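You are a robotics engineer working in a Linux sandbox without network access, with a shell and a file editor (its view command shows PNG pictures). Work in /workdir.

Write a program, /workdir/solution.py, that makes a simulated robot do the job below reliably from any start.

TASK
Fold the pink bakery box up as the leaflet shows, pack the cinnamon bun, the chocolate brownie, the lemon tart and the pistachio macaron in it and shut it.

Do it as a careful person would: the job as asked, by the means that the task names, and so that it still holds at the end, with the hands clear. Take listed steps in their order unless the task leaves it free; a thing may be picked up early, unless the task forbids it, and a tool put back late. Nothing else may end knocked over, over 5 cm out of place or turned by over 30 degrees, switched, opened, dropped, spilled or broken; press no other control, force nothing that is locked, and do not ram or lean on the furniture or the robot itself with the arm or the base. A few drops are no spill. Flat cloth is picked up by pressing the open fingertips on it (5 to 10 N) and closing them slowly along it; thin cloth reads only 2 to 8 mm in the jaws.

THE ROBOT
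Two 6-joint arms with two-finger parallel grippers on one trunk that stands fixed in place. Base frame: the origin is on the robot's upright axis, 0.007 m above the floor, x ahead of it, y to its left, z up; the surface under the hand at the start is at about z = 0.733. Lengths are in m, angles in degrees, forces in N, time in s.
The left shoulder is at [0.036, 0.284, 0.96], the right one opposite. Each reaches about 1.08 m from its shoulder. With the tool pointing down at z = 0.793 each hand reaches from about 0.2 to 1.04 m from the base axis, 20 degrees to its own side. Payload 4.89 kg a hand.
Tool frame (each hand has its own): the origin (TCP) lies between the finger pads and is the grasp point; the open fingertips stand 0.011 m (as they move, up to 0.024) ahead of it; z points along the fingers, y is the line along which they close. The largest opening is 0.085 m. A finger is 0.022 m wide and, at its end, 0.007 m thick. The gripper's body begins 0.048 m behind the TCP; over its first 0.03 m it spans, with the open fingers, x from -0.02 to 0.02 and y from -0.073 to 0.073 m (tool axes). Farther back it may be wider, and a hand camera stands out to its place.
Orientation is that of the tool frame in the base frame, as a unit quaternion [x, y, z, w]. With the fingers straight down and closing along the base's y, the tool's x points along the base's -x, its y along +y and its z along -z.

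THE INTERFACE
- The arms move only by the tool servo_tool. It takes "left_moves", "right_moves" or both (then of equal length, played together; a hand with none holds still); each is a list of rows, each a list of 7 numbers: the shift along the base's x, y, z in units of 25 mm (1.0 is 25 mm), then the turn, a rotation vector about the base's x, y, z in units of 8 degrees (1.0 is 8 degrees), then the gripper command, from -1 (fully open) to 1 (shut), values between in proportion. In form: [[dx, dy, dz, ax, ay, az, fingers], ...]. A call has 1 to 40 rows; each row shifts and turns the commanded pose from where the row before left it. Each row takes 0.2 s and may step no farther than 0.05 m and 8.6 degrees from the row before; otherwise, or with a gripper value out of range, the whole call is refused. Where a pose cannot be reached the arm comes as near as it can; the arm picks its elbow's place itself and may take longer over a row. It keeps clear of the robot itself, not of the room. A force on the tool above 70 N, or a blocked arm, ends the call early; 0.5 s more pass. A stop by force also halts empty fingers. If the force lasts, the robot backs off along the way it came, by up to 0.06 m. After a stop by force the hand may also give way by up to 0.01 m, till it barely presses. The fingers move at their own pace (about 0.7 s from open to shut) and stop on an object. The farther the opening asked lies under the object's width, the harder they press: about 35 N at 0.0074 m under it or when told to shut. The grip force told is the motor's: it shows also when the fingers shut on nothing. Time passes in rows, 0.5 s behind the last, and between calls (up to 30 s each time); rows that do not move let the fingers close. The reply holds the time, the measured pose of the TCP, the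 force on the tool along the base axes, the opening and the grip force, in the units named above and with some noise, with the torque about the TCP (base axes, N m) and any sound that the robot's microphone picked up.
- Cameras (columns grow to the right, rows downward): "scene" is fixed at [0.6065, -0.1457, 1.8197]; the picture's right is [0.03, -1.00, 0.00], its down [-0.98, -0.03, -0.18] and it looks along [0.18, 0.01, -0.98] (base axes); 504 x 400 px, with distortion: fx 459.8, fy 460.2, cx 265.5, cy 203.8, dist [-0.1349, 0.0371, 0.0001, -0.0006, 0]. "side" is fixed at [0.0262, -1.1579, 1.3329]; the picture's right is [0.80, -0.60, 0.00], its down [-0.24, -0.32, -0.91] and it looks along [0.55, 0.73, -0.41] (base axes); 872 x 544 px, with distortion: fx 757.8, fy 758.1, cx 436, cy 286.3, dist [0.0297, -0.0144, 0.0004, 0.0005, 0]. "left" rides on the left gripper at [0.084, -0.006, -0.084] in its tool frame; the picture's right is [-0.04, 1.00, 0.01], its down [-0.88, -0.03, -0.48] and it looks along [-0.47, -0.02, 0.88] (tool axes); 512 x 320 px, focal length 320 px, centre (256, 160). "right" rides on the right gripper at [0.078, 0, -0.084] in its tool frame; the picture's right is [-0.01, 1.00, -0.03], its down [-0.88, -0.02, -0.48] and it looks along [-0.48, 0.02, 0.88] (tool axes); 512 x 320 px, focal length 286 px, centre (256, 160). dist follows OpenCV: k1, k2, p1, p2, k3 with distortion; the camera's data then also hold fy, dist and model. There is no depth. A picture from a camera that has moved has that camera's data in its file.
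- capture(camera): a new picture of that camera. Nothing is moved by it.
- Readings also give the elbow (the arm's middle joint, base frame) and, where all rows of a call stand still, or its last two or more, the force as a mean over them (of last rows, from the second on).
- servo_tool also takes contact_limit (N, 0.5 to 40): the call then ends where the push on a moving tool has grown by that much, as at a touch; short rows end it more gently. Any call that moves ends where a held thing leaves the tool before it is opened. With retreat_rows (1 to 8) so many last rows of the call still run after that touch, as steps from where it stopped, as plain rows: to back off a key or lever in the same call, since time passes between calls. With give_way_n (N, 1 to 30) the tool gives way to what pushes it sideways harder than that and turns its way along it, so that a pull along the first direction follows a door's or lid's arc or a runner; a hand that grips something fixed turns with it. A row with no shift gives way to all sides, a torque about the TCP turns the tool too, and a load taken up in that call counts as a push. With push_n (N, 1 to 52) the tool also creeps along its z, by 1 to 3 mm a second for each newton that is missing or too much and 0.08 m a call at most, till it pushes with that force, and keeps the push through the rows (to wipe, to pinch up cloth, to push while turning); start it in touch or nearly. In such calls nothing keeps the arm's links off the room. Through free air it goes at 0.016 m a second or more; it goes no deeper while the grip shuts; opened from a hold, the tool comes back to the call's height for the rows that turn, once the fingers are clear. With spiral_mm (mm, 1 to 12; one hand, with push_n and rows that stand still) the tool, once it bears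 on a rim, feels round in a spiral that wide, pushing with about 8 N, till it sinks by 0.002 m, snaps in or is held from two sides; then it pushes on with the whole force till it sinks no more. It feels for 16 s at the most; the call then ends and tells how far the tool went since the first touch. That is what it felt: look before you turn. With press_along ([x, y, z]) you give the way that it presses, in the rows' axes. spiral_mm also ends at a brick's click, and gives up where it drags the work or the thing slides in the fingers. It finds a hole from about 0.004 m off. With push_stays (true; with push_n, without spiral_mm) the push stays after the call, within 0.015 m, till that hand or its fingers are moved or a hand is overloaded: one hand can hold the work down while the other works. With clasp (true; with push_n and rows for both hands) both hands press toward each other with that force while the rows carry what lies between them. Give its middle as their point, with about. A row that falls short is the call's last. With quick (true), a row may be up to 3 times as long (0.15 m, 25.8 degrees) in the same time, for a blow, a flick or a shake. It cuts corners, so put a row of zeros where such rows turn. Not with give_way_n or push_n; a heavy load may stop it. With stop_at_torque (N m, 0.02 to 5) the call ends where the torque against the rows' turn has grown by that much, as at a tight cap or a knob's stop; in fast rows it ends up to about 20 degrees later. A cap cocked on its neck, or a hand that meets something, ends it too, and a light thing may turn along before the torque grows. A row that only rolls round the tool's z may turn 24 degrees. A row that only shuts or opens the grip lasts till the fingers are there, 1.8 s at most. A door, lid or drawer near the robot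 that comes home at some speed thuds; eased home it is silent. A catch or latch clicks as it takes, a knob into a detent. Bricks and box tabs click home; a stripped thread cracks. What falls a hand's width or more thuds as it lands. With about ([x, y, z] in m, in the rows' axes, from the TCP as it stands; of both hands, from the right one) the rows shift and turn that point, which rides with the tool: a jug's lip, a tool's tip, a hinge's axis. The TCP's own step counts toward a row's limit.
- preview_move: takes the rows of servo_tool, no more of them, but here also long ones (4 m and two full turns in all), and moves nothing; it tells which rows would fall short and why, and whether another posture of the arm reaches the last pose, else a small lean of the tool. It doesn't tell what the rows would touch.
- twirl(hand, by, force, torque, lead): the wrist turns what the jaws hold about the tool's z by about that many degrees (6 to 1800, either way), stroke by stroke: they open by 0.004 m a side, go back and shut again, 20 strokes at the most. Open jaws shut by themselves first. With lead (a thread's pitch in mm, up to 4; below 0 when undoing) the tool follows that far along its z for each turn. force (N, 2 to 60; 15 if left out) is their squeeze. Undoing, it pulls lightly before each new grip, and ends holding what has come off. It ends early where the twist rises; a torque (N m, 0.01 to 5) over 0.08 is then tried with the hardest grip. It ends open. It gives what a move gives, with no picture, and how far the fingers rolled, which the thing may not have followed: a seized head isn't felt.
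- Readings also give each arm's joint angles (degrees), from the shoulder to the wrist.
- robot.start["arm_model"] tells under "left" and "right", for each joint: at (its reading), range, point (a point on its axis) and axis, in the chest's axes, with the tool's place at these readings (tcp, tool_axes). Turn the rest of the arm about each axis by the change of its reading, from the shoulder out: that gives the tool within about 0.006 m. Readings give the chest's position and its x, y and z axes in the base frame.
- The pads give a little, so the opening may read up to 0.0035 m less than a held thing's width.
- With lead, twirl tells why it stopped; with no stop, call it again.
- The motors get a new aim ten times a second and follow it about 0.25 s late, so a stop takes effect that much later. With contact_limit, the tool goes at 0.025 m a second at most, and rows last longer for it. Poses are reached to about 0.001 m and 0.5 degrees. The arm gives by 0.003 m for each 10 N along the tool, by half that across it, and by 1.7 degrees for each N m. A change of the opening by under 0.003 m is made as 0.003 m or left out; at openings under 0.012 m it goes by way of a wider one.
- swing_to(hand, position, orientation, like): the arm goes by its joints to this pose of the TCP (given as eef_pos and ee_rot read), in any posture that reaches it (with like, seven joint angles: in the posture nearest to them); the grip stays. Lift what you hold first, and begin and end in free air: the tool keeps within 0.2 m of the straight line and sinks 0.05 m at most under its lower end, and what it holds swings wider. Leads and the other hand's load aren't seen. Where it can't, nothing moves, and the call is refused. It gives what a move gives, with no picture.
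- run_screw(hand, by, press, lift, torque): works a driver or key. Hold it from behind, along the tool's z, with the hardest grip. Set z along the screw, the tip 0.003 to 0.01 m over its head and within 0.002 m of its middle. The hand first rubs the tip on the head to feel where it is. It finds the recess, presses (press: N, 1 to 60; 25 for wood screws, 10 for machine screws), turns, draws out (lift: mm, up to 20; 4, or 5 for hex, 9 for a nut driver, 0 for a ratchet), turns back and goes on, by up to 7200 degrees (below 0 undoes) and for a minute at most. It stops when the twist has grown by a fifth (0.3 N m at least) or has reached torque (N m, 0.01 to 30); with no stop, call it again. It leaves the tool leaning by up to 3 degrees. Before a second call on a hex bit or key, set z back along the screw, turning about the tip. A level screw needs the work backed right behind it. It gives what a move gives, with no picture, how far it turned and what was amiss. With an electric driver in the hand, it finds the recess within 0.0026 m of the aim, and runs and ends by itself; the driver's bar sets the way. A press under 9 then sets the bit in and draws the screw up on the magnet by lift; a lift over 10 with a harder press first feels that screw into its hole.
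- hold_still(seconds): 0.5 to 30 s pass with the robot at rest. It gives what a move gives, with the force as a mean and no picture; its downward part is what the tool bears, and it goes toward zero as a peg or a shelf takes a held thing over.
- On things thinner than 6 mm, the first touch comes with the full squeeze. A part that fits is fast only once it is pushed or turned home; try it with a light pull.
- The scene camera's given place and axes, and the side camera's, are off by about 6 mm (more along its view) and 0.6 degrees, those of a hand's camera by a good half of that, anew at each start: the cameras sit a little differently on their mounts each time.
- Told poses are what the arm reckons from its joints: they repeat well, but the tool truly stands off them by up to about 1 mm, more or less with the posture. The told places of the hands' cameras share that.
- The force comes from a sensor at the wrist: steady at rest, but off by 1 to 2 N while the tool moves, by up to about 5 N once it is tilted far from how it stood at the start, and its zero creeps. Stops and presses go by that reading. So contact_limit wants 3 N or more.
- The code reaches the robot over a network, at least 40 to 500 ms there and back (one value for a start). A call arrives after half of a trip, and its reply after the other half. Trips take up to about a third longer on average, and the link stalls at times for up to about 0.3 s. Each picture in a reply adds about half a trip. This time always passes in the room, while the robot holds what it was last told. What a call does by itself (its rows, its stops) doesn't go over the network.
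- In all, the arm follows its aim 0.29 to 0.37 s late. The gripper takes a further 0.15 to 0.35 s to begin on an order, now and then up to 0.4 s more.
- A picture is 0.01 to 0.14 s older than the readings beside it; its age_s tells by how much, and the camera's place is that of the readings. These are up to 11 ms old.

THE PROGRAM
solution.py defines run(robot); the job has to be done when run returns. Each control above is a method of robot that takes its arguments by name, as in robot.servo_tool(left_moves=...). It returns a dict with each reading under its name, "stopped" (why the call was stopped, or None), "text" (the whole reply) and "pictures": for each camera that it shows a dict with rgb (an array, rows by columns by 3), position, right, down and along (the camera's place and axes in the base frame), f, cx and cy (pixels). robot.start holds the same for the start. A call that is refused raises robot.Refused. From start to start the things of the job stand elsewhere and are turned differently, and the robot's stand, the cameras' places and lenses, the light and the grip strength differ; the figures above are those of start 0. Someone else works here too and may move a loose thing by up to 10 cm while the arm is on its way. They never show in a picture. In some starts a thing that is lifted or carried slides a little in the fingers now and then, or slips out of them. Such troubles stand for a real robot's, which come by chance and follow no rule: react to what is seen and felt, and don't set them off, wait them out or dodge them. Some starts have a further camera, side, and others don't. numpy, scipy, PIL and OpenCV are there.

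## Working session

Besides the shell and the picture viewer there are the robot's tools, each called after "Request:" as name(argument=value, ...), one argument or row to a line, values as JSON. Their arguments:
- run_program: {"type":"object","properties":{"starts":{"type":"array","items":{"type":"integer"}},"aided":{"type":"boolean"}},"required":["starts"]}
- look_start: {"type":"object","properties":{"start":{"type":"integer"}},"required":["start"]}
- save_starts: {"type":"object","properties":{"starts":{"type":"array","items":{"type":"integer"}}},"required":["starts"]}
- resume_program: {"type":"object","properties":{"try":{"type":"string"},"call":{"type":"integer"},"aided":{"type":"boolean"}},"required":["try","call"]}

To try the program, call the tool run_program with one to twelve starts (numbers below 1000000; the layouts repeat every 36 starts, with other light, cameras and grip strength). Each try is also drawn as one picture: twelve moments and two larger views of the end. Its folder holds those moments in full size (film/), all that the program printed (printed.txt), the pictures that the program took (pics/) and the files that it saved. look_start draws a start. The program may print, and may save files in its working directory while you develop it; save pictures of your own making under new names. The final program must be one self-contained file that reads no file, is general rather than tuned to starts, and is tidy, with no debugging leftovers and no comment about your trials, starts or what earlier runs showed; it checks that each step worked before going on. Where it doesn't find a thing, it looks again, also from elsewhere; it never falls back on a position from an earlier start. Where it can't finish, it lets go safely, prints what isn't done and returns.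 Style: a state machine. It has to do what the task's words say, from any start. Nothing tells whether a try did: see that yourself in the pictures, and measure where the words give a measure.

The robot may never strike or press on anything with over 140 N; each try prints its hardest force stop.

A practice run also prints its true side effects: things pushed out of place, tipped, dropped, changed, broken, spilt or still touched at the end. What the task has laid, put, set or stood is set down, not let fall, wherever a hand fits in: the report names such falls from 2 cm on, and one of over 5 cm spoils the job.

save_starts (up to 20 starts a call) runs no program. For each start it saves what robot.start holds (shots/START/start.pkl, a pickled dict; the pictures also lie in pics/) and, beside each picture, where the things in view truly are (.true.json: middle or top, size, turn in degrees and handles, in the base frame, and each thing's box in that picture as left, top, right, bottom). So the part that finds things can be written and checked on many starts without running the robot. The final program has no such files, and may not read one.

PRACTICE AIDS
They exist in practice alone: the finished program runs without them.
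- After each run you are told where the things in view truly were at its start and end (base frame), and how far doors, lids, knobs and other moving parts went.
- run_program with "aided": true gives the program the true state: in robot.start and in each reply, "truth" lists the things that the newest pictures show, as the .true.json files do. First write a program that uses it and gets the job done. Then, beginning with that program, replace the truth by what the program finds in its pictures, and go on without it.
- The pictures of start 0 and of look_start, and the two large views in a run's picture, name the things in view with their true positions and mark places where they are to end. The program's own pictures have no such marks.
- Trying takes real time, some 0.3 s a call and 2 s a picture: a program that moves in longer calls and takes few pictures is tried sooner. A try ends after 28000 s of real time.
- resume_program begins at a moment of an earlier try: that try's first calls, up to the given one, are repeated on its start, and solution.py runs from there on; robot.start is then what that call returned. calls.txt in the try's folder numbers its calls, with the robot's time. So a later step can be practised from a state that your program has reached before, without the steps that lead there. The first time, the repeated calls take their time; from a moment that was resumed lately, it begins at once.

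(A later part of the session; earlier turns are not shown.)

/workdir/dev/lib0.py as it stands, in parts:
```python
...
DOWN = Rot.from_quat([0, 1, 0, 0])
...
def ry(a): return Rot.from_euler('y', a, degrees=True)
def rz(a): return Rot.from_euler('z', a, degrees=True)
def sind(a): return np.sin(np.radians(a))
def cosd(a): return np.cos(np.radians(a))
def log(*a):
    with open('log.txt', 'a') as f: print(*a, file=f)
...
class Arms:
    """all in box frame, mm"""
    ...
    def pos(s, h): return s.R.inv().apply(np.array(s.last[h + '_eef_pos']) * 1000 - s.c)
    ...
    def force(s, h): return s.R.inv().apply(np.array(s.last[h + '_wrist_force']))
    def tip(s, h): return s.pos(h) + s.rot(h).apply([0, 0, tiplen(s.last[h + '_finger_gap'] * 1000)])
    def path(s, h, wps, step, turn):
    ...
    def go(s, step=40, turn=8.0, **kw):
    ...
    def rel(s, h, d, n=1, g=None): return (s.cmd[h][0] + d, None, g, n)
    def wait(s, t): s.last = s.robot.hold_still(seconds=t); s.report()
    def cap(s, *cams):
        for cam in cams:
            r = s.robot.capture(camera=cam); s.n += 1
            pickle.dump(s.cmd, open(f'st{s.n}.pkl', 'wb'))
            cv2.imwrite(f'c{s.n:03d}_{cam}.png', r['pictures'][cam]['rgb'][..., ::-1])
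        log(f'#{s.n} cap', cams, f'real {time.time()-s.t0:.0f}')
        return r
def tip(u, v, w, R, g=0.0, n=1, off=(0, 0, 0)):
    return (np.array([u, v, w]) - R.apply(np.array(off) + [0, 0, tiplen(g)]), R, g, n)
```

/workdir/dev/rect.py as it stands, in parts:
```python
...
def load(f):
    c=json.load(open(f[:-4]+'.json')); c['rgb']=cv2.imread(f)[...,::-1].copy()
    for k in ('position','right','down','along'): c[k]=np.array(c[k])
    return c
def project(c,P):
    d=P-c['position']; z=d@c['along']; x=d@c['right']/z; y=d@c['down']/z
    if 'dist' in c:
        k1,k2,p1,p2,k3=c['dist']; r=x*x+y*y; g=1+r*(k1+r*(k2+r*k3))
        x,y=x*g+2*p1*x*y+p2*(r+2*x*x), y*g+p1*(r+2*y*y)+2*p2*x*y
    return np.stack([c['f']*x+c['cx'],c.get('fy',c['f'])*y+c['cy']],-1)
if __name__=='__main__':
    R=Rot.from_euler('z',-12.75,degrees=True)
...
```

```bash
cd /workdir; cat $(ls -d runs/* | tail -1)/log.txt
```

```text
#10 t16.5 L[-0.1 49.4  3.1] F[-6.5  2.1 25.3] g0.0/27 R[-155.9   20.1   29.2] F[0.3 0.4 0.1] g0.0/27  | [0. 0. 1.] 167.0 0 
variant 4 85 6
#11 t20.6 L[ 0.1 49.3  3.1] F[-6.4  1.6 24.7] g0.0/28 R[-103.4  -19.7    3.1] F[-0.6 -0.   4.2] g85.5/0  | [0. 0. 1.] 167.0 0 
#12 t22.2 L[ 0.1 49.3  3.1] F[-6.8  1.3 24.5] g0.0/28 R[-97.5 -19.6   2.9] F[-2.6  0.3  3.9] g85.1/0  | [0. 0. 1.] 167.0 0 
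#13 t23.1 L[ 0.1 49.3  3.1] F[-7.1  1.5 25. ] g0.0/28 R[-96.4 -19.5   3.2] F[-2.8  0.7  4.1] g85.1/0  | [0. 0. 1.] 167.0 0 
#14 t24.1 L[ 0.1 49.3  3.1] F[-6.2  1.7 24.9] g0.0/28 R[-96.3 -19.6   3.3] F[-5.7  0.9  4.3] g85.5/0  | [0. 0. 1.] 167.0 0 
#15 cap ('right',) real 17
#16 t25.2 L[ 0.1 49.3  3.1] F[-6.7  1.6 24.8] g0.0/28 R[-96.2 -19.6   3.3] F[-5.4  1.   2.4] g85.5/0  | [0. 0. 1.] 167.0 0 
#17 t26.1 L[ 0.2 49.3  3.1] F[-6.3  1.4 24.8] g0.0/28 R[-96.1 -19.8   3.7] F[-4.1 -1.1 -0.9] g85.1/0  | [0. 0. 1.] 167.0 0 RS1
#18 t27.1 L[ 0.4 49.3  3.1] F[-5.7  1.4 24.4] g0.0/28 R[-96.  -19.7   5. ] F[-4.5 -1.6 -1. ] g85.1/0  | [0. 0. 1.] 167.0 0 RS2
#19 cap ('right',) real 23
#20 t28.2 L[ 0.5 49.3  3.1] F[-5.7  1.1 24.3] g0.0/28 R[-95.8 -19.6   6.6] F[-4.2 -1.7 -1.5] g85.1/0  | [0. 0. 1.] 167.0 0 RS4
#21 t29.3 L[ 0.5 49.3  3.1] F[-5.5  1.4 24.7] g0.0/28 R[-95.7 -19.9   9.4] F[-3.9 -1.3 -1.9] g85.1/0  | [0. 0. 1.] 167.0 0 RS6
#22 t30.7 L[ 0.8 49.3  3. ] F[-5.4  1.  24.5] g0.0/27 R[-93.  -19.5  15. ] F[-0.1 -0.  -0.3] g85.1/0  | [1. 0. 1.] 167.0 0 
#23 cap ('right',) real 30
variant 0 0 6
#24 t33.4 L[ 0.8 49.3  3. ] F[-4.8  1.2 24.1] g0.0/28 R[-152.9  -19.    -0.5] F[-1.1 -0.8  5.2] g0.0/26  | [1. 0. 1.] 167.0 0 
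#25 t35.0 L[ 0.8 49.3  3. ] F[-4.2  0.9 23.7] g0.0/28 R[-147.4  -19.3   -0.3] F[-4.3  0.3  7.2] g0.0/26  | [1. 0. 1.] 167.0 0 
#26 t35.9 L[ 0.8 49.3  3. ] F[-4.5  1.1 23.9] g0.0/28 R[-146.7  -19.3   -0.4] F[-4.2  0.1  7.5] g0.0/27  | [1. 0. 1.] 167.0 0 
#27 t36.8 L[ 0.8 49.3  3. ] F[-4.4  0.9 23.8] g0.0/27 R[-146.3  -19.2   -0.2] F[-4.2  0.2  7.5] g0.0/26  | [1. 0. 1.] 167.0 0 
#28 t37.8 L[ 0.8 49.3  3. ] F[-4.4  0.8 23.9] g0.0/28 R[-146.3  -19.2   -0.2] F[-4.3  0.3  7.6] g0.0/26  | [1. 0. 1.] 167.0 0 
#29 t38.7 L[ 0.9 49.3  3. ] F[-4.3  0.8 24.1] g0.0/28 R[-145.5  -19.2   -0.4] F[-4.2  0.1  7.6] g0.0/26  | [ 1. -1.  1.] 167.0 0 
#30 t39.7 L[ 0.9 49.3  3. ] F[-3.7  0.8 23.9] g0.0/27 R[-145.   -19.2   -0.4] F[-3.9  0.2  7.6] g0.0/27  | [ 1. -1.  1.] 167.0 0 
#31 cap ('right',) real 46
#32 t40.8 L[ 0.9 49.2  3. ] F[-4.6  1.1 24.2] g0.0/28 R[-144.6  -19.6   -0.5] F[-0.8  1.1  2.1] g0.0/26  | [ 1. -1.  1.] 167.0 0 
#33 t41.7 L[ 0.9 49.2  3. ] F[-4.2  1.1 24.6] g0.0/28 R[-144.4  -19.4    0.6] F[-1.4 -0.3 -0.4] g0.0/26  | [ 1. -1.  1.] 167.0 0 RS1
#34 t42.7 L[ 0.9 49.2  3. ] F[-4.4  0.9 24.5] g0.0/27 R[-143.8  -19.     2.4] F[0.  0.3 0.4] g0.0/26  | [ 1. -1.  1.] 167.0 0 RS1
#35 cap ('right',) real 52
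#36 t43.8 L[ 0.9 49.2  3. ] F[-4.5  0.8 24.6] g0.0/28 R[-143.4  -19.8    4.2] F[0.3 0.5 0.2] g0.0/26  | [ 1. -1.  1.] 167.0 0 RS1
variant 10 85 6
#37 t46.5 L[ 1.  49.2  3. ] F[-3.7  0.7 24.2] g0.0/28 R[-104.6  -19.6    7.8] F[-1.3 -0.8  5.2] g85.1/0  | [ 1. -1.  1.] 167.0 0 RS1
#38 t48.1 L[ 1.  49.2  3. ] F[-3.8  1.  24.2] g0.0/27 R[-98.1 -19.3   7.8] F[-2.9 -0.2  3.9] g85.1/0  | [ 1. -1.  1.] 167.0 0 RS1
#39 t49.0 L[ 1.  49.2  3. ] F[-3.8  0.7 24.2] g0.0/27 R[-97.4 -19.7   7.9] F[-2.8  0.7  3.8] g85.1/0  | [ 1. -1.  1.] 167.0 0 RS1
#40 t50.0 L[ 1.  49.2  3. ] F[-3.6  0.6 24.1] g0.0/27 R[-97.2 -19.7   7.9] F[-2.8  0.6  4.1] g85.1/0  | [ 1. -1.  1.] 167.0 0 RS1
#41 t50.9 L[ 1.  49.2  3. ] F[-3.4  0.7 24.2] g0.0/28 R[-96.3 -19.7   7.9] F[-2.5  0.7  3.6] g85.1/0  | [ 1. -1.  1.] 167.0 0 RS1
#42 t51.9 L[ 1.  49.2  3. ] F[-3.8  0.4 24. ] g0.0/28 R[-95.8 -19.8   7.8] F[-4.1  1.   3.7] g85.1/1  | [ 1. -1.  1.] 167.0 0 RS0
#43 t52.8 L[ 1.1 49.1  3. ] F[-3.2  0.3 23.8] g0.0/28 R[-95.7 -19.9   7.9] F[-5.8  0.8  4.2] g85.5/0  | [ 1. -1.  1.] 167.0 0 RS0
#44 cap ('right',) real 69
#45 t53.9 L[ 1.2 49.2  3. ] F[-3.7  0.6 24. ] g0.0/27 R[-95.6 -20.    7.9] F[-5.1  1.2  0.4] g85.1/0  | [ 1. -1.  1.] 167.0 0 RS1
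#46 t54.9 L[ 1.3 49.2  3. ] F[-2.7  0.5 24.3] g0.0/28 R[-95.2 -20.2   8.6] F[-6.5  0.4 -1.1] g85.1/0  | [ 1. -1.  1.] 168.0 0 RS1
#47 t55.8 L[ 1.3 49.2  3. ] F[-3.1  0.8 23.9] g0.0/27 R[-95.1 -19.9   9.9] F[-4.8 -1.  -1.6] g85.1/0  | [ 1. -1.  1.] 168.0 0 RS2
#48 cap ('right',) real 75
#49 t56.9 L[ 1.3 49.2  3. ] F[-2.8  0.8 23.8] g0.0/28 R[-95.2 -20.   11.3] F[-3.9 -1.1 -1.9] g85.1/0  | [ 1. -1.  1.] 168.0 0 RS4
#50 t58.1 L[ 1.5 49.2  3.1] F[-2.6  0.9 23.6] g0.0/28 R[-94.8 -20.   13.6] F[-6.  -2.2 -2.2] g85.1/0  | [ 1. -1.  1.] 168.0 0 RS7
#51 t59.4 L[ 1.5 49.2  3.1] F[-2.5  0.3 23.9] g0.0/28 R[-94.1 -19.5  18.2] F[-5.  -1.3 -2.9] g85.1/0  | [ 1. -1.  1.] 168.0 0 RS11
#52 cap ('right',) real 81
#53 t60.9 L[ 1.9 49.3  3.1] F[-1.9  0.6 23.8] g0.0/28 R[-90.3 -19.6  24.3] F[ 0.4  0.1 -0.9] g85.1/0  | [ 2. -1.  1.] 168.0 0 
variant 4 50 10
#54 t63.5 L[ 1.9 49.2  3.2] F[-1.8  0.3 23.4] g0.0/28 R[-121.   -19.5    2. ] F[-0.3 -0.7  4.4] g50.3/0  | [ 2. -1.  1.] 168.0 0 
#55 t65.0 L[ 1.9 49.2  3.2] F[-1.5  0.8 23.6] g0.0/28 R[-115.1  -19.2    1.8] F[-2.8  0.5  4.3] g50.7/2  | [ 2. -1.  1.] 168.0 0 
#56 t66.0 L[ 1.9 49.2  3.2] F[-1.5  0.3 23.6] g0.0/28 R[-113.5  -19.2    1.5] F[-2.5  0.6  4.3] g50.7/3  | [ 2. -1.  1.] 168.0 0 
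#57 t66.9 L[ 1.9 49.2  3.2] F[-1.2  0.3 23.4] g0.0/27 R[-111.5  -19.7    1.7] F[-3.3  0.3  4.3] g50.7/3  | [ 2. -1.  1.] 168.0 0 
#58 t67.9 L[ 1.9 49.2  3.1] F[ 0.2 -0.6 24.3] g0.0/27 R[-111.1  -19.7    1.7] F[-7.1  0.6  4.4] g51.4/4  | [ 2. -1.  1.] 168.0 0 
#59 t68.8 L[ 1.9 49.3  3.1] F[ 0.3 -0.7 24.3] g0.0/28 R[-111.1  -19.6    1.9] F[-8.1  0.6  5.1] g51.4/5  | [ 2. -1.  1.] 168.0 0 
#60 t69.7 L[ 1.9 49.3  3.1] F[ 0.8 -0.7 24.3] g0.0/28 R[-110.8  -19.6    1.8] F[-10.9  -0.3   5.3] g52.2/6  | [ 2. -1.  1.] 168.0 0 
#61 cap ('right',) real 98
#62 t70.9 L[ 1.9 49.3  3.1] F[ 0.4 -0.4 24.7] g0.0/28 R[-111.   -19.6    1.9] F[-8.8  0.7  1.4] g51.4/5  | [ 2. -1.  1.] 168.0 0 
#63 t71.8 L[ 2.2 49.2  3.1] F[ 0.9 -0.6 24.8] g0.0/28 R[-110.8  -19.8    2.1] F[-9.6 -0.2 -0.7] g51.4/5  | [ 2. -1.  1.] 168.0 0 
#64 t72.8 L[ 2.2 49.2  3.1] F[ 0.7 -0.8 24. ] g0.0/28 R[-110.5  -20.     3.6] F[-9.2  0.3 -1. ] g51.4/5  | [ 2. -1.  1.] 168.0 0 RS2
#65 cap ('right',) real 104
#66 t73.9 L[ 2.1 49.4  3.1] F[ 0.7 -0.5 24.4] g0.0/27 R[-110.2  -20.1    5.6] F[-9.4 -2.4 -1.1] g51.4/4  | [ 2. -1.  1.] 168.0 0 RS4
#67 t75.0 L[ 2.1 49.4  3.1] F[ 1.  -0.5 24.8] g0.0/28 R[-109.8  -20.     7.3] F[-9.1  0.1 -1.9] g51.4/5  | [ 2. -1.  1.] 168.0 0 RS6
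#68 t76.3 L[ 2.2 49.4  3.1] F[ 0.8 -0.9 24.7] g0.0/28 R[-109.   -20.1   11.2] F[-8.7  0.3 -2.4] g51.1/4  | [ 3. -0.  1.] 168.0 0 RS11
#69 cap ('right',) real 111
#70 t77.9 L[ 2.3 49.3  3.1] F[ 1.8 -0.6 24.5] g0.0/27 R[-107.7  -20.2   16. ] F[-9.3 -0.4 -2.9] g51.4/5  | [ 3. -0.  1.] 168.0 0 RS16
#71 t79.6 L[ 2.4 49.3  3.1] F[ 1.8 -1.1 24. ] g0.0/27 R[-103.6  -20.3   25.2] F[-10.4  -1.   -0.6] g51.4/6  | [ 3. -0.  1.] 168.0 0 RS26
```

```bash
cd /workdir/dev; cat > e4.py <<'E'
def run(robot):
    A = Arms(robot, [0.749,-0.244,0.733], -12.75, resume=('008_start0',71))
    R = ry(-4)*rz(90)*DOWN; g=50; off=(0,25,0); U=3
    A.go(right=[tip(-122+U,-20,28,R,g,off=off),tip(-112+U,-25,32,R,g,off=off),tip(-100+U,-45,35,R,g,off=off)],step=4)
    for th in (90,110,120):
        u=-86.5-1.5/sind(th)-33.5*cosd(th)/sind(th)+U+1
        A.go(right=[tip(u,-45,35,R,g,off=off)],step=6)
        A.go(right=[tip(-120+U,-45,35,R,g,off=off)],step=8)
        if A.ang['RS']>88: break
    A.wait(5)
    A.go(right=[A.rel('right',[0,0,50])])
    # back ear with closed fingers
    R=DOWN
    def ear(a,z,r=45,c=14): return tip(-86.5+U+r*sind(a)-c*cosd(a),-88-r*cosd(a)-c*sind(a),z,R)
    A.go(right=[ear(-25,80),ear(-25,25)])
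    A.go(right=[ear(a,25) for a in range(-15,46,15)],step=8)
    A.go(right=[ear(a,25) for a in range(60,91,15)],step=8)
    A.go(right=[ear(a,25) for a in (105,120)],step=8)
    A.go(right=[ear(a,25) for a in (105,90,75,60)]+[ear(60,80)],step=20)
    A.cap('side','right')
    A.cmd['left']=(A.pos('left'),A.cmd['left'][1],0)
    A.go(left=[A.rel('left',[0,0,120]),A.rel('left',[-100,200,150])])
    # one-handed on far side: outer finger is tool -y
    R0=rz(90)*DOWN
    def pose(u,z,t,g,n=1):
        R=ry(-t)*R0
        return tip(u,0,z+max(0,7*sind(t)),R,g,n=n,off=(0,g/2,0))
    A.go(right=[pose(74,80,-3,72),pose(74,8,-3,72,4)])
    A.go(right=[pose(74,-3.5,-3,72)],step=3)
    for g in (68,64,60):
        A.go(right=[pose(74,-3.5,-3,g,2)])
    for t in (0,5,10,20,30):
        A.go(right=[pose(74,-3.5,t,60)],turn=2)
    A.cap('side','right')
    for g in (50,40,25,14):
        A.go(right=[pose(74,-3.5,30,g,4)])
    A.cap('side','right')
    A.go(right=[pose(74,-3.5,30,60,4)])
E
cat lib0.py e4.py > ../solution.py
```

```text
(no output)
```

Request:
resume_program(
  try="008_start0",
  call=71,
  aided=true,
)

```text
start 0: the program ran to its end; ended at 144 s after 36 calls; force stops 0; side effects: bakebox is still touched; picture: runs/009_start0/film.png
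truly, at the start (base frame, m): pink bakery box middle [0.749, -0.244, 0.734], turned 167.0 degrees; cinnamon bun middle [0.841, 0.051, 0.758], turned -176.0 degrees; pink bakery box inside top [0.748, -0.246, 0.736], turned 167.0 degrees; chocolate brownie middle [0.775, 0.102, 0.756], turned -14.0 degrees; lemon tart middle [0.697, 0.066, 0.755], turned -113.0 degrees; pistachio macaron middle [0.918, 0.107, 0.757], turned 52.0 degrees; pink bakery box right side middle [0.638, -0.219, 0.734], turned to 0.0 degrees (shut 90.0, open 0.0); pink bakery box right back ear middle [0.613, -0.334, 0.734], turned to 0.0 degrees (shut 90.0, open 0.0); pink bakery box back wall middle [0.723, -0.359, 0.734], turned to -0.0 degrees (shut 90.0, open 0.0); pink bakery box right front ear middle [0.664, -0.105, 0.734], turned to -0.0 degrees (shut 90.0, open 0.0); pink bakery box right lid wing middle [0.597, -0.451, 0.734], turned to 0.0 degrees (shut 90.0, open 0.0); pink bakery box lid middle [0.698, -0.47, 0.734], turned to 0.0 degrees (shut 90.0, open 0.0); pink bakery box front wall middle [0.775, -0.129, 0.734], turned to -0.0 degrees (shut 90.0, open 0.0); pink bakery box left side middle [0.859, -0.269, 0.734], turned to 0.0 degrees (shut 90.0, open 0.0); pink bakery box left back ear middle [0.833, -0.384, 0.734], turned to 0.0 degrees (shut 90.0, open 0.0); pink bakery box wall top middle [0.781, -0.1, 0.734], turned to -0.0 degrees (shut 90.0, open 0.0)
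truly, at the end (base frame, m): pink bakery box middle [0.748, -0.243, 0.734], turned 168.0 degrees; cinnamon bun middle [0.841, 0.051, 0.758], turned -176.0 degrees; pink bakery box inside top [0.748, -0.245, 0.736], turned 168.0 degrees; chocolate brownie middle [0.775, 0.102, 0.756], turned -14.0 degrees; lemon tart middle [0.697, 0.066, 0.755], turned -113.0 degrees; pistachio macaron middle [0.918, 0.107, 0.757], turned 52.0 degrees; pink bakery box left side middle [0.859, -0.267, 0.734], turned to 0.1 degrees (shut 90.0, open 0.0); pink bakery box left back ear middle [0.835, -0.382, 0.734], turned to 0.0 degrees (shut 90.0, open 0.0); pink bakery box left front ear middle [0.883, -0.152, 0.734], turned to 0.0 degrees (shut 90.0, open 0.0); pink bakery box back wall middle [0.724, -0.359, 0.734], turned to 0.0 degrees (shut 90.0, open 0.0); pink bakery box front wall middle [0.773, -0.128, 0.734], turned to 0.0 degrees (shut 90.0, open 0.0); pink bakery box wall top middle [0.779, -0.098, 0.734], turned to -0.0 degrees (shut 90.0, open 0.0); walnut serving board middle [0.817, 0.088, 0.738], turned -91.0 degrees; pink bakery box inner wall middle [0.785, -0.07, 0.734], turned to -0.0 degrees (shut 90.0, open 0.0); pink bakery box right side middle [0.638, -0.22, 0.738], turned to 7.3 degrees (shut 90.0, open 0.0); pink bakery box right front ear middle [0.662, -0.105, 0.738], turned to 0.0 degrees (shut 90.0, open 0.0)
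truly, parts that move: pink bakery box right side turns from 90 (shut) to 0 (open) degrees: 0 at the start, 0 to 26.4 on the way, 7.3 at the end; pink bakery box right back ear turns from 90 (shut) to 0 (open) degrees: 0 at the start, 0 to 0 on the way, 0 at the end; pink bakery box back wall turns from 90 (shut) to 0 (open) degrees: -0 at the start, -0 to -0 on the way, 0 at the end; pink bakery box right front ear turns from 90 (shut) to 0 (open) degrees: -0 at the start, -0 to -0 on the way, 0 at the end; pink bakery box right lid wing turns from 90 (shut) to 0 (open) degrees: 0 at the start, 0 to 0 on the way, 0 at the end; pink bakery box lid turns from 90 (shut) to 0 (open) degrees: 0 at the start, 0 to 0 on the way, 0 at the end; pink bakery box front wall turns from 90 (shut) to 0 (open) degrees: -0 at the start, -0 to 0.1 on the way, 0 at the end; pink bakery box left side turns from 90 (shut) to 0 (open) degrees: 0 at the start, 0 to 13.4 on the way, 0.1 at the end
```

```bash
cd /workdir; cat $(ls -d runs/* | tail -1)/log.txt
```

```text
#72 t82.6 L[ 2.8 49.6  3.1] F[ 1.8 -0.4 24.8] g0.0/27 R[-70.8 -44.6  36.1] F[-0.3  0.2 -0.5] g50.0/0  | [ 4. -0.  1.] 168.0 0 RS7
#73 t83.9 L[ 2.7 49.6  3.1] F[ 2.4  0.  24.6] g0.0/27 R[-57.9 -45.1  35.8] F[-0.   0.1 -0.7] g50.0/0  | [ 4. -0.  1.] 168.0 0 RS7
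#74 t85.7 L[ 2.7 49.6  3.1] F[ 2.3 -0.  24.9] g0.0/27 R[-90.6 -44.5  36. ] F[0.5 0.2 0. ] g50.0/0  | [ 4. -0.  1.] 168.0 0 RS7
#75 t88.0 L[ 2.7 49.6  3.1] F[ 2.2 -0.2 24.5] g0.0/28 R[-45.7 -44.3  35.5] F[-0.4  0.  -0.5] g50.0/0  | [ 4. -0.  1.] 168.0 0 RS7
#76 t89.9 L[ 2.7 49.6  3.1] F[ 2.4  0.2 24.2] g0.0/28 R[-90.6 -44.3  36.3] F[ 0.8  0.2 -0.1] g50.0/0  | [ 4. -0.  1.] 168.0 0 RS7
#77 t92.5 L[ 2.7 49.6  3.1] F[ 2.2  0.4 24.7] g0.0/28 R[-38.9 -44.2  36. ] F[ 0.   0.4 -0.3] g50.0/0  | [ 4. -0.  1.] 168.0 0 RS7
#78 t94.7 L[ 2.7 49.6  3.1] F[ 2.2 -0.  24. ] g0.0/28 R[-91.  -45.1  36.1] F[ 0.3  0.1 -0.4] g50.0/0  | [ 4. -0.  1.] 168.0 0 RS7
#79 t100.3 L[ 2.6 49.5  3.1] F[ 2.2  0.1 24.9] g0.0/27 R[-91.4 -45.1  35.7] F[ 0.3 -0.1 -0.3] g50.0/0  | [ 4. -0.  1.] 168.0 0 RS7
#80 t101.5 L[ 2.6 49.5  3.1] F[ 2.   0.1 24.4] g0.0/28 R[-91.5 -44.8  85.9] F[ 0.5  0.2 -0.6] g50.0/0  | [ 4. -0.  1.] 168.0 0 RS7
#81 t105.0 L[ 2.6 49.5  3.1] F[ 1.7 -0.  24.6] g0.0/27 R[-115.1 -122.3   23.9] F[0.4 0.1 0.7] g0.0/28  | [ 4. -0.  1.] 168.0 0 RS7
#82 t107.7 L[ 2.6 49.5  3.1] F[ 1.8  0.  24.5] g0.0/28 R[ -61.5 -129.4   23.9] F[-0.1 -0.2 -0.4] g0.0/28  | [ 4. -0.  1.] 168.0 0 RS7
#83 t109.7 L[ 2.6 49.5  3.1] F[ 2.3 -0.2 24.5] g0.0/28 R[ -38.1 -101.4   23.9] F[-0.  -0.3  0. ] g0.0/29  | [ 4. -0.  1.] 168.0 0 RS7
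#84 t111.2 L[ 2.6 49.5  3.1] F[ 2.4  0.  24.6] g0.0/28 R[-37.2 -76.5  23.7] F[ 0.2 -0.4  0.2] g0.0/28  | [ 4. -0.  1.] 168.0 0 RS7
#85 t113.4 L[ 2.6 49.5  3.1] F[ 2.7 -0.1 24.2] g0.0/28 R[ -50.9 -122.4   78.8] F[ 0.2 -0.3 -0.7] g0.0/28  | [ 4. -0.  1.] 168.0 0 RS7
#87 cap ('side', 'right') real 57
#88 t117.2 L[-99.9 249.2 138.3] F[ 0.7 -0.8  0.2] g0.0/28 R[ -50.6 -121.9   78.5] F[0.2 0.  0.1] g0.0/28  | [ 4. -0.  1.] 168.0 0 RS7
#89 t122.0 L[-99.9 249.3 138.3] F[ 0.7 -0.7  0.1] g0.0/28 R[110.4   0.7   5.7] F[0.1 0.3 0.1] g72.9/0  | [ 4. -0.  1.] 168.0 0 RS7
#90 t123.5 L[-100.1  249.2  138.6] F[ 0.5 -0.6  0.4] g0.0/28 R[111.7   0.6   1.3] F[ 0.8 -2.8 13.1] g74.4/5  | [ 4. -0.  1.] 168.0 0 RS7
#91 t124.7 L[-100.   249.2  138.5] F[ 0.6 -1.2  0.3] g0.0/28 R[111.1   0.7   1.5] F[ 4.4 -1.3 11.5] g69.9/6  | [5. 0. 1.] 168.0 0 RS7
#92 t125.8 L[-100.   249.2  138.5] F[ 0.9 -0.6  0.3] g0.0/27 R[109.    0.6   1.4] F[ 4.3 -0.9 11.8] g65.1/7  | [ 2. -1.  1.] 168.0 0 RS7
#93 t127.6 L[-100.   249.2  138.6] F[ 1.  -0.4  0.4] g0.0/28 R[106.9   0.7   1.3] F[ 1.9 -1.7 11.8] g61.1/6  | [-2. -0.  1.] 168.0 0 RS7
#94 t128.8 L[-100.1  249.3  138.5] F[ 0.4 -0.9  0.3] g0.0/28 R[105.8   0.7   2.2] F[ 3.2 -1.  11.6] g61.1/7  | [-3. -1.  1.] 168.0 0 LS2 RS7
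#95 t130.2 L[-100.   249.2  138.5] F[ 0.7 -0.6  0.6] g0.0/28 R[105.    0.8   4.9] F[ 2.7 -0.4 10.4] g61.1/7  | [-3.  0.  1.] 168.0 0 LS8 RS7
#96 t131.5 L[-99.9 249.3 138.4] F[ 0.7 -0.6  0.4] g0.0/28 R[104.4   0.8   7.7] F[3.1 0.1 8.3] g61.1/6  | [-3.  0.  1.] 168.0 0 LS13 RS7
#97 t133.3 L[-99.8 249.3 138.4] F[ 0.9 -0.7  0.6] g0.0/28 R[101.6   1.   11.2] F[0.7 0.6 1.2] g59.6/0 stopped in row 4 (right hand): the held thing left the tool; the commanded pose is now the | [-3.  0.  1.] 168.0 0 RS7
#98 t135.0 L[-99.9 249.3 138.4] F[ 1.1 -0.8  0.1] g0.0/28 R[99.5  0.7 16.2] F[ 1.  -1.   0.2] g59.6/0  | [-3.  0.  1.] 168.0 0 RS7
#100 cap ('side', 'right') real 89
#101 t137.0 L[-99.9 249.3 138.4] F[ 0.7 -0.7  0.6] g0.0/28 R[95.1  0.5 13.1] F[1.8 0.7 0.4] g50.3/0  | [-2. -0.  1.] 168.0 0 RS7
#102 t138.5 L[-99.8 249.3 138.4] F[ 0.4 -0.9  0.3] g0.0/28 R[90.9  0.5 10.5] F[1.5 0.9 0.3] g40.7/0  | [-1. -0.  1.] 168.0 0 RS7
#103 t140.1 L[-99.9 249.3 138.3] F[ 0.7 -0.8  0.3] g0.0/28 R[84.4  0.7  6.9] F[2.  0.9 0.5] g25.2/0  | [0. 0. 1.] 168.0 0 RS7
#104 t141.6 L[-99.9 249.3 138.4] F[ 0.7 -0.9  0.4] g0.0/28 R[79.5  1.1  4.5] F[2.2 0.7 0.6] g14.1/0  | [0. 0. 1.] 168.0 0 RS7
#106 cap ('side', 'right') real 100
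#107 t143.5 L[-99.8 249.3 138.4] F[ 0.7 -0.9  0.5] g0.0/28 R[98.7  1.  16.7] F[-0.9  0.8  1.8] g61.1/0  | [-1.  1.  1.] 168.0 0 RS7
```

```bash
cd /workdir; cat > dev/lay.py <<'E'
import sys; sys.path.insert(0,'dev')
from rect import *
def truth(i):
    T={}
    for c in ['scene','side','left','right']:
        try:
            for t in json.load(open(f'/workdir/shots/{i}/pics/000_{c}.true.json'))['things']: T[t['name']]=t
        except FileNotFoundError: pass
    return T
if __name__=='__main__':
  ims=[]
  for i in range(36):
    c=load(f'shots/{i}/pics/000_scene.png'); T=truth(i); z=T['pink bakery box']['centre'][2]
    k=1/3.5*1000
    Y,X=np.meshgrid(np.arange(0.4,-0.8,-1/k),np.arange(1.25,0.5,-1/k))
    uv=project(c,np.stack([X,Y,X*0+z],-1)).astype(np.float32)
    a=cv2.remap(c['rgb'],uv[...,0],uv[...,1],cv2.INTER_LINEAR)[...,::-1].copy()
    for y,col in ((0.42,(255,255,0)),(-0.42,(0,255,0))):
        cv2.circle(a,(int((0.4-y)*k),int((1.25-0.06)*k)),int(0.91*k),col,1)
    cv2.putText(a,str(i),(5,20),0,0.7,(0,255,255),2); ims.append(a)
  cv2.imwrite('v/c.png',np.vstack([np.hstack(ims[6*r:6*r+6]) for r in range(6)]))
E
python3 dev/lay.py
```

```text
(no output)
```

View /workdir/v/c.png

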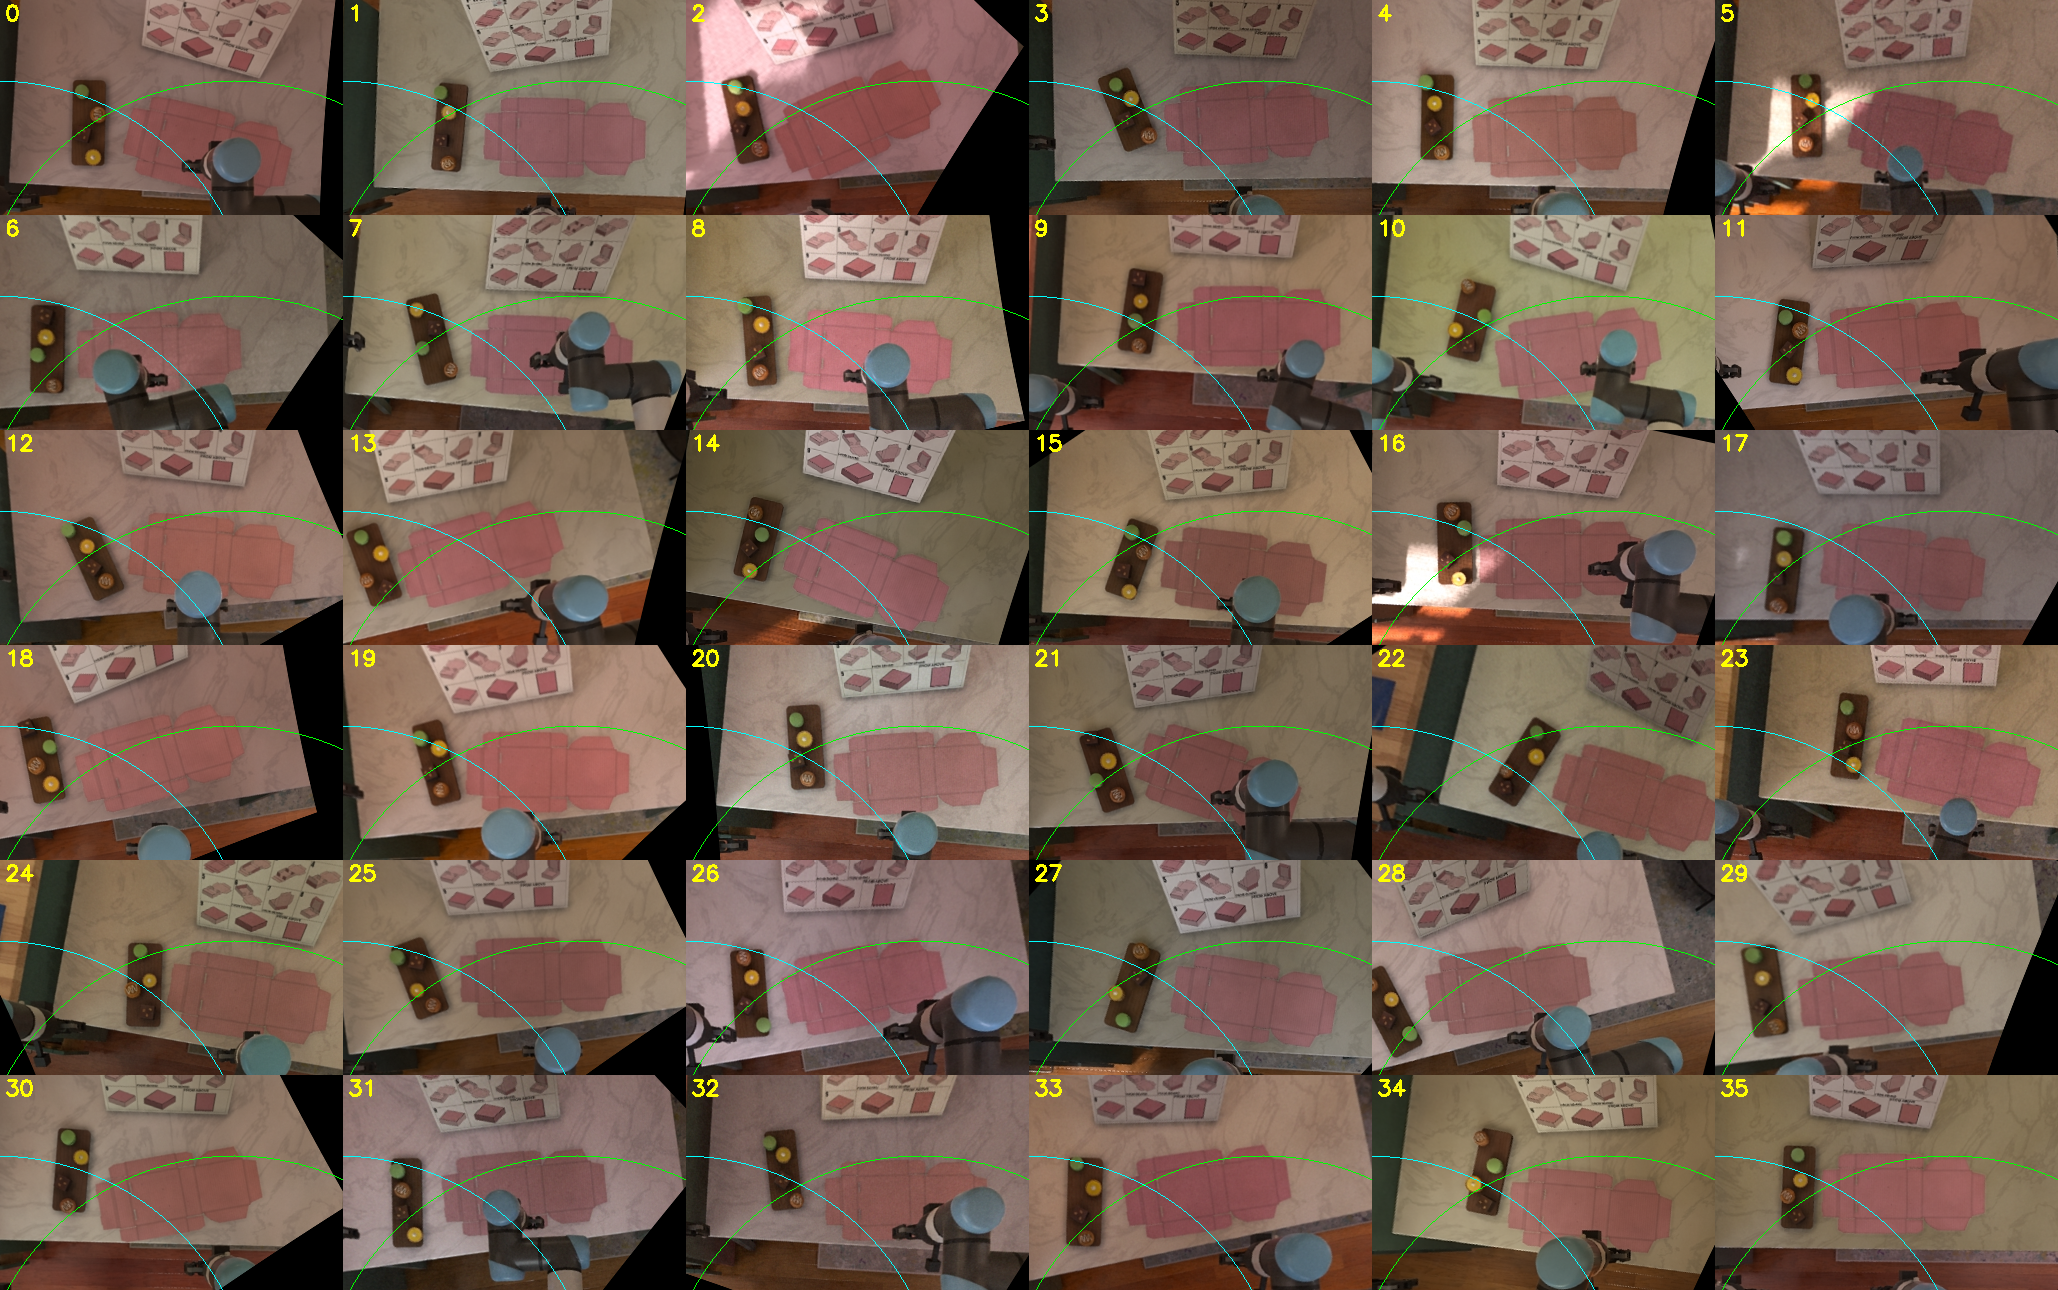

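```bash
cd /workdir/dev; python3 -c "import mujoco" ; cat >> lib0.py <<'E'
def lean(az, t):
    """wrist leans toward azimuth az by t degrees"""
    return Rot.from_rotvec(np.array([-sind(az), cosd(az), 0]) * t, degrees=True)
def sync(A, h): A.cmd[h] = (A.pos(h), A.cmd[h][1], A.cmd[h][2])
def hold(A, h, u, v, w, R, F=30, g=0):
    A.go(**{h: [tip(u, v, w + 70, R, g), tip(u, v, w + 6, R, g, n=4)]})
    A.go(**{h: [A.rel(h, [0, 0, -10], 3), (None, None, None, 4)]}, push_n=F, push_stays=True, press_along=[0, 0, -1])
def unhold(A, h, up=90):
    A.go(**{h: [A.rel(h, [0, 0, up], 4)]}); log('resync', A.pos(h) - A.cmd[h][0]); sync(A, h)
E
cat > e5.py <<'E'
def side(A, s, v1=35, v2=-10):
    h='right'; z=-0.4; g=85
    R = lean(90-90*s,4)*rz(90)*DOWN; off=(0,-s*42.5,0)
    P=lambda d,v,w,n=1: tip(s*d,v,w,R,g,n=n,off=off)
    A.go(right=[P(148,v1,80),P(148,v1,6,4),P(148,v1,z-0.3,3)])
    d=141; F=12
    A.go(right=[P(d,v1,z-0.3)],step=3)
    for i in range(6):
        e=min(2.5,(F-s*A.force(h)[0])*0.25)
        if e<0.4: break
        d-=e; A.go(right=[P(d,v1,z-0.3)])
    m=s*A.tip(h)[0]+42.4; log('edge',d,m)
    A.go(right=[P(d-53.5*(1-cosd(a)),v1,z+53.5*sind(a)) for a in (3,6,10,15,20)])
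    A.go(right=[P(d-53.5*(1-cosd(a))+0.5,v1,z+53.5*sind(a)) for a in (25,30,34,38)])
    A.go(right=[P(m+4,v1,30,2),P(m+4,v1,3,3)])
    A.go(right=[P(m-1-53.5*(1-cosd(a)),v1,z+53.5*sind(a)-12) for a in (18,24,30,36,42,48,54,60)])
    A.go(right=[P(m-1-53.5*(1-cosd(a)),v1,z+53.5*sind(a)-12) for a in (67,74,82,90)])
    A.go(right=[P(m-25,v1,40),P(m-25,v2,40,2)])
    for th in (110,116,122):
        A.go(right=[P(m-53.5+1.5/sind(th)+38.5*cosd(th)/sind(th),v2,40)],step=8)
        A.go(right=[P(m-35,v2,40)],step=12)
        if A.ang['RS' if s<0 else 'LS']>88: break
    A.go(right=[P(m-35,v2,80)])
def ear(A,h,su,sv,R,end=115):
    def P(a,z=30,r=42,c=12): return tip(su*(86.5-r*sind(a)+c*cosd(a)),sv*(88+r*cosd(a)+c*sind(a)),z,R)
    A.go(**{h:[P(-20,80),P(-20)]})
    A.go(**{h:[P(a) for a in np.linspace(0,60,5)]})
    A.go(**{h:[P(a) for a in np.linspace(75,end,4)]})
    A.go(**{h:[P(a) for a in (95,75)]+[P(75,80)]})
def run(robot):
    A = Arms(robot, [0.749,-0.244,0.733], -12.75)
    RL = lean(135,25)*rz(45)*DOWN
    hold(A,'left',0,112,6,RL,35)
    side(A,-1); side(A,1)
    A.cap('side','left')
    ear(A,'right',1,-1,DOWN); ear(A,'right',-1,-1,DOWN)
    unhold(A,'left',30); hold(A,'left',-20,180,6,lean(135,15)*rz(45)*DOWN,25)
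    ear(A,'right',1,1,lean(-90,10)*DOWN)
    A.cap('side','left')
    hold(A,'right',0,-30,5,lean(-90,15)*DOWN,30)
    unhold(A,'left')
    ear(A,'left',-1,1,RL)
    A.cap('side','left','right')
E
cat lib0.py e5.py > ../solution.py
```

```text
(no output)
```

Request:
run_program(
  starts=[0],
  aided=true,
)

```text
start 0: the program ran to its end; ended at 107 s after 65 calls; force stops 0; side effects: bakebox is still touched; picture: runs/010_start0/film.png
truly, at the start (base frame, m): pink bakery box middle [0.749, -0.244, 0.734], turned 167.0 degrees; cinnamon bun middle [0.841, 0.051, 0.758], turned -176.0 degrees; pink bakery box inside top [0.748, -0.246, 0.736], turned 167.0 degrees; chocolate brownie middle [0.775, 0.102, 0.756], turned -14.0 degrees; lemon tart middle [0.697, 0.066, 0.755], turned -113.0 degrees; pistachio macaron middle [0.918, 0.107, 0.757], turned 52.0 degrees; pink bakery box right side middle [0.638, -0.219, 0.734], turned to 0.0 degrees (shut 90.0, open 0.0); pink bakery box right back ear middle [0.613, -0.334, 0.734], turned to 0.0 degrees (shut 90.0, open 0.0); pink bakery box back wall middle [0.723, -0.359, 0.734], turned to -0.0 degrees (shut 90.0, open 0.0); pink bakery box right front ear middle [0.664, -0.105, 0.734], turned to -0.0 degrees (shut 90.0, open 0.0); pink bakery box right lid wing middle [0.597, -0.451, 0.734], turned to 0.0 degrees (shut 90.0, open 0.0); pink bakery box lid middle [0.698, -0.47, 0.734], turned to 0.0 degrees (shut 90.0, open 0.0); pink bakery box front wall middle [0.775, -0.129, 0.734], turned to -0.0 degrees (shut 90.0, open 0.0); pink bakery box left side middle [0.859, -0.269, 0.734], turned to 0.0 degrees (shut 90.0, open 0.0); pink bakery box left back ear middle [0.833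, -0.384, 0.734], turned to 0.0 degrees (shut 90.0, open 0.0); pink bakery box wall top middle [0.781, -0.1, 0.734], turned to -0.0 degrees (shut 90.0, open 0.0)
truly, at the end (base frame, m): pink bakery box middle [0.75, -0.244, 0.734], turned 167.0 degrees; cinnamon bun middle [0.841, 0.051, 0.758], turned -176.0 degrees; pink bakery box inside top [0.749, -0.246, 0.736], turned 167.0 degrees; chocolate brownie middle [0.775, 0.102, 0.756], turned -14.0 degrees; lemon tart middle [0.697, 0.066, 0.755], turned -113.0 degrees; pistachio macaron middle [0.918, 0.107, 0.757], turned 52.0 degrees; pink bakery box back wall middle [0.724, -0.36, 0.734], turned to 0.0 degrees (shut 90.0, open 0.0); pink bakery box left side middle [0.852, -0.267, 0.754], turned to 47.4 degrees (shut 90.0, open 0.0); pink bakery box right front ear middle [0.665, -0.105, 0.735], turned to 0.6 degrees (shut 90.0, open 0.0); pink bakery box front wall middle [0.775, -0.129, 0.734], turned to 0.0 degrees (shut 90.0, open 0.0); pink bakery box wall top middle [0.782, -0.1, 0.734], turned to -0.1 degrees (shut 90.0, open 0.0); pink bakery box right side middle [0.639, -0.22, 0.734], turned to 0.0 degrees (shut 90.0, open 0.0); pink bakery box inner wall middle [0.788, -0.071, 0.734], turned to 0.1 degrees (shut 90.0, open 0.0); pink bakery box left back ear middle [0.826, -0.382, 0.753], turned to -1.5 degrees (shut 90.0, open 0.0); pink bakery box right back ear middle [0.614, -0.334, 0.734], turned to 0.1 degrees (shut 90.0, open 0.0); pink bakery box left front ear middle [0.878, -0.153, 0.753], turned to -1.5 degrees (shut 90.0, open 0.0)
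truly, parts that move: pink bakery box right side turns from 90 (shut) to 0 (open) degrees: 0 at the start, 0 to 0 on the way, 0 at the end; pink bakery box right back ear turns from 90 (shut) to 0 (open) degrees: 0 at the start, 0 to 0.1 on the way, 0.1 at the end; pink bakery box back wall turns from 90 (shut) to 0 (open) degrees: -0 at the start, -1.1 to 0.1 on the way, 0 at the end; pink bakery box right front ear turns from 90 (shut) to 0 (open) degrees: -0 at the start, -0 to 0.6 on the way, 0.6 at the end; pink bakery box right lid wing turns from 90 (shut) to 0 (open) degrees: 0 at the start, 0 to 0 on the way, 0 at the end; pink bakery box lid turns from 90 (shut) to 0 (open) degrees: 0 at the start, 0 to 0 on the way, 0 at the end; pink bakery box front wall turns from 90 (shut) to 0 (open) degrees: -0 at the start, -0 to 0.6 on the way, 0 at the end; pink bakery box left side turns from 90 (shut) to 0 (open) degrees: 0 at the start, 0 to 120.1 on the way, 47.4 at the end
```

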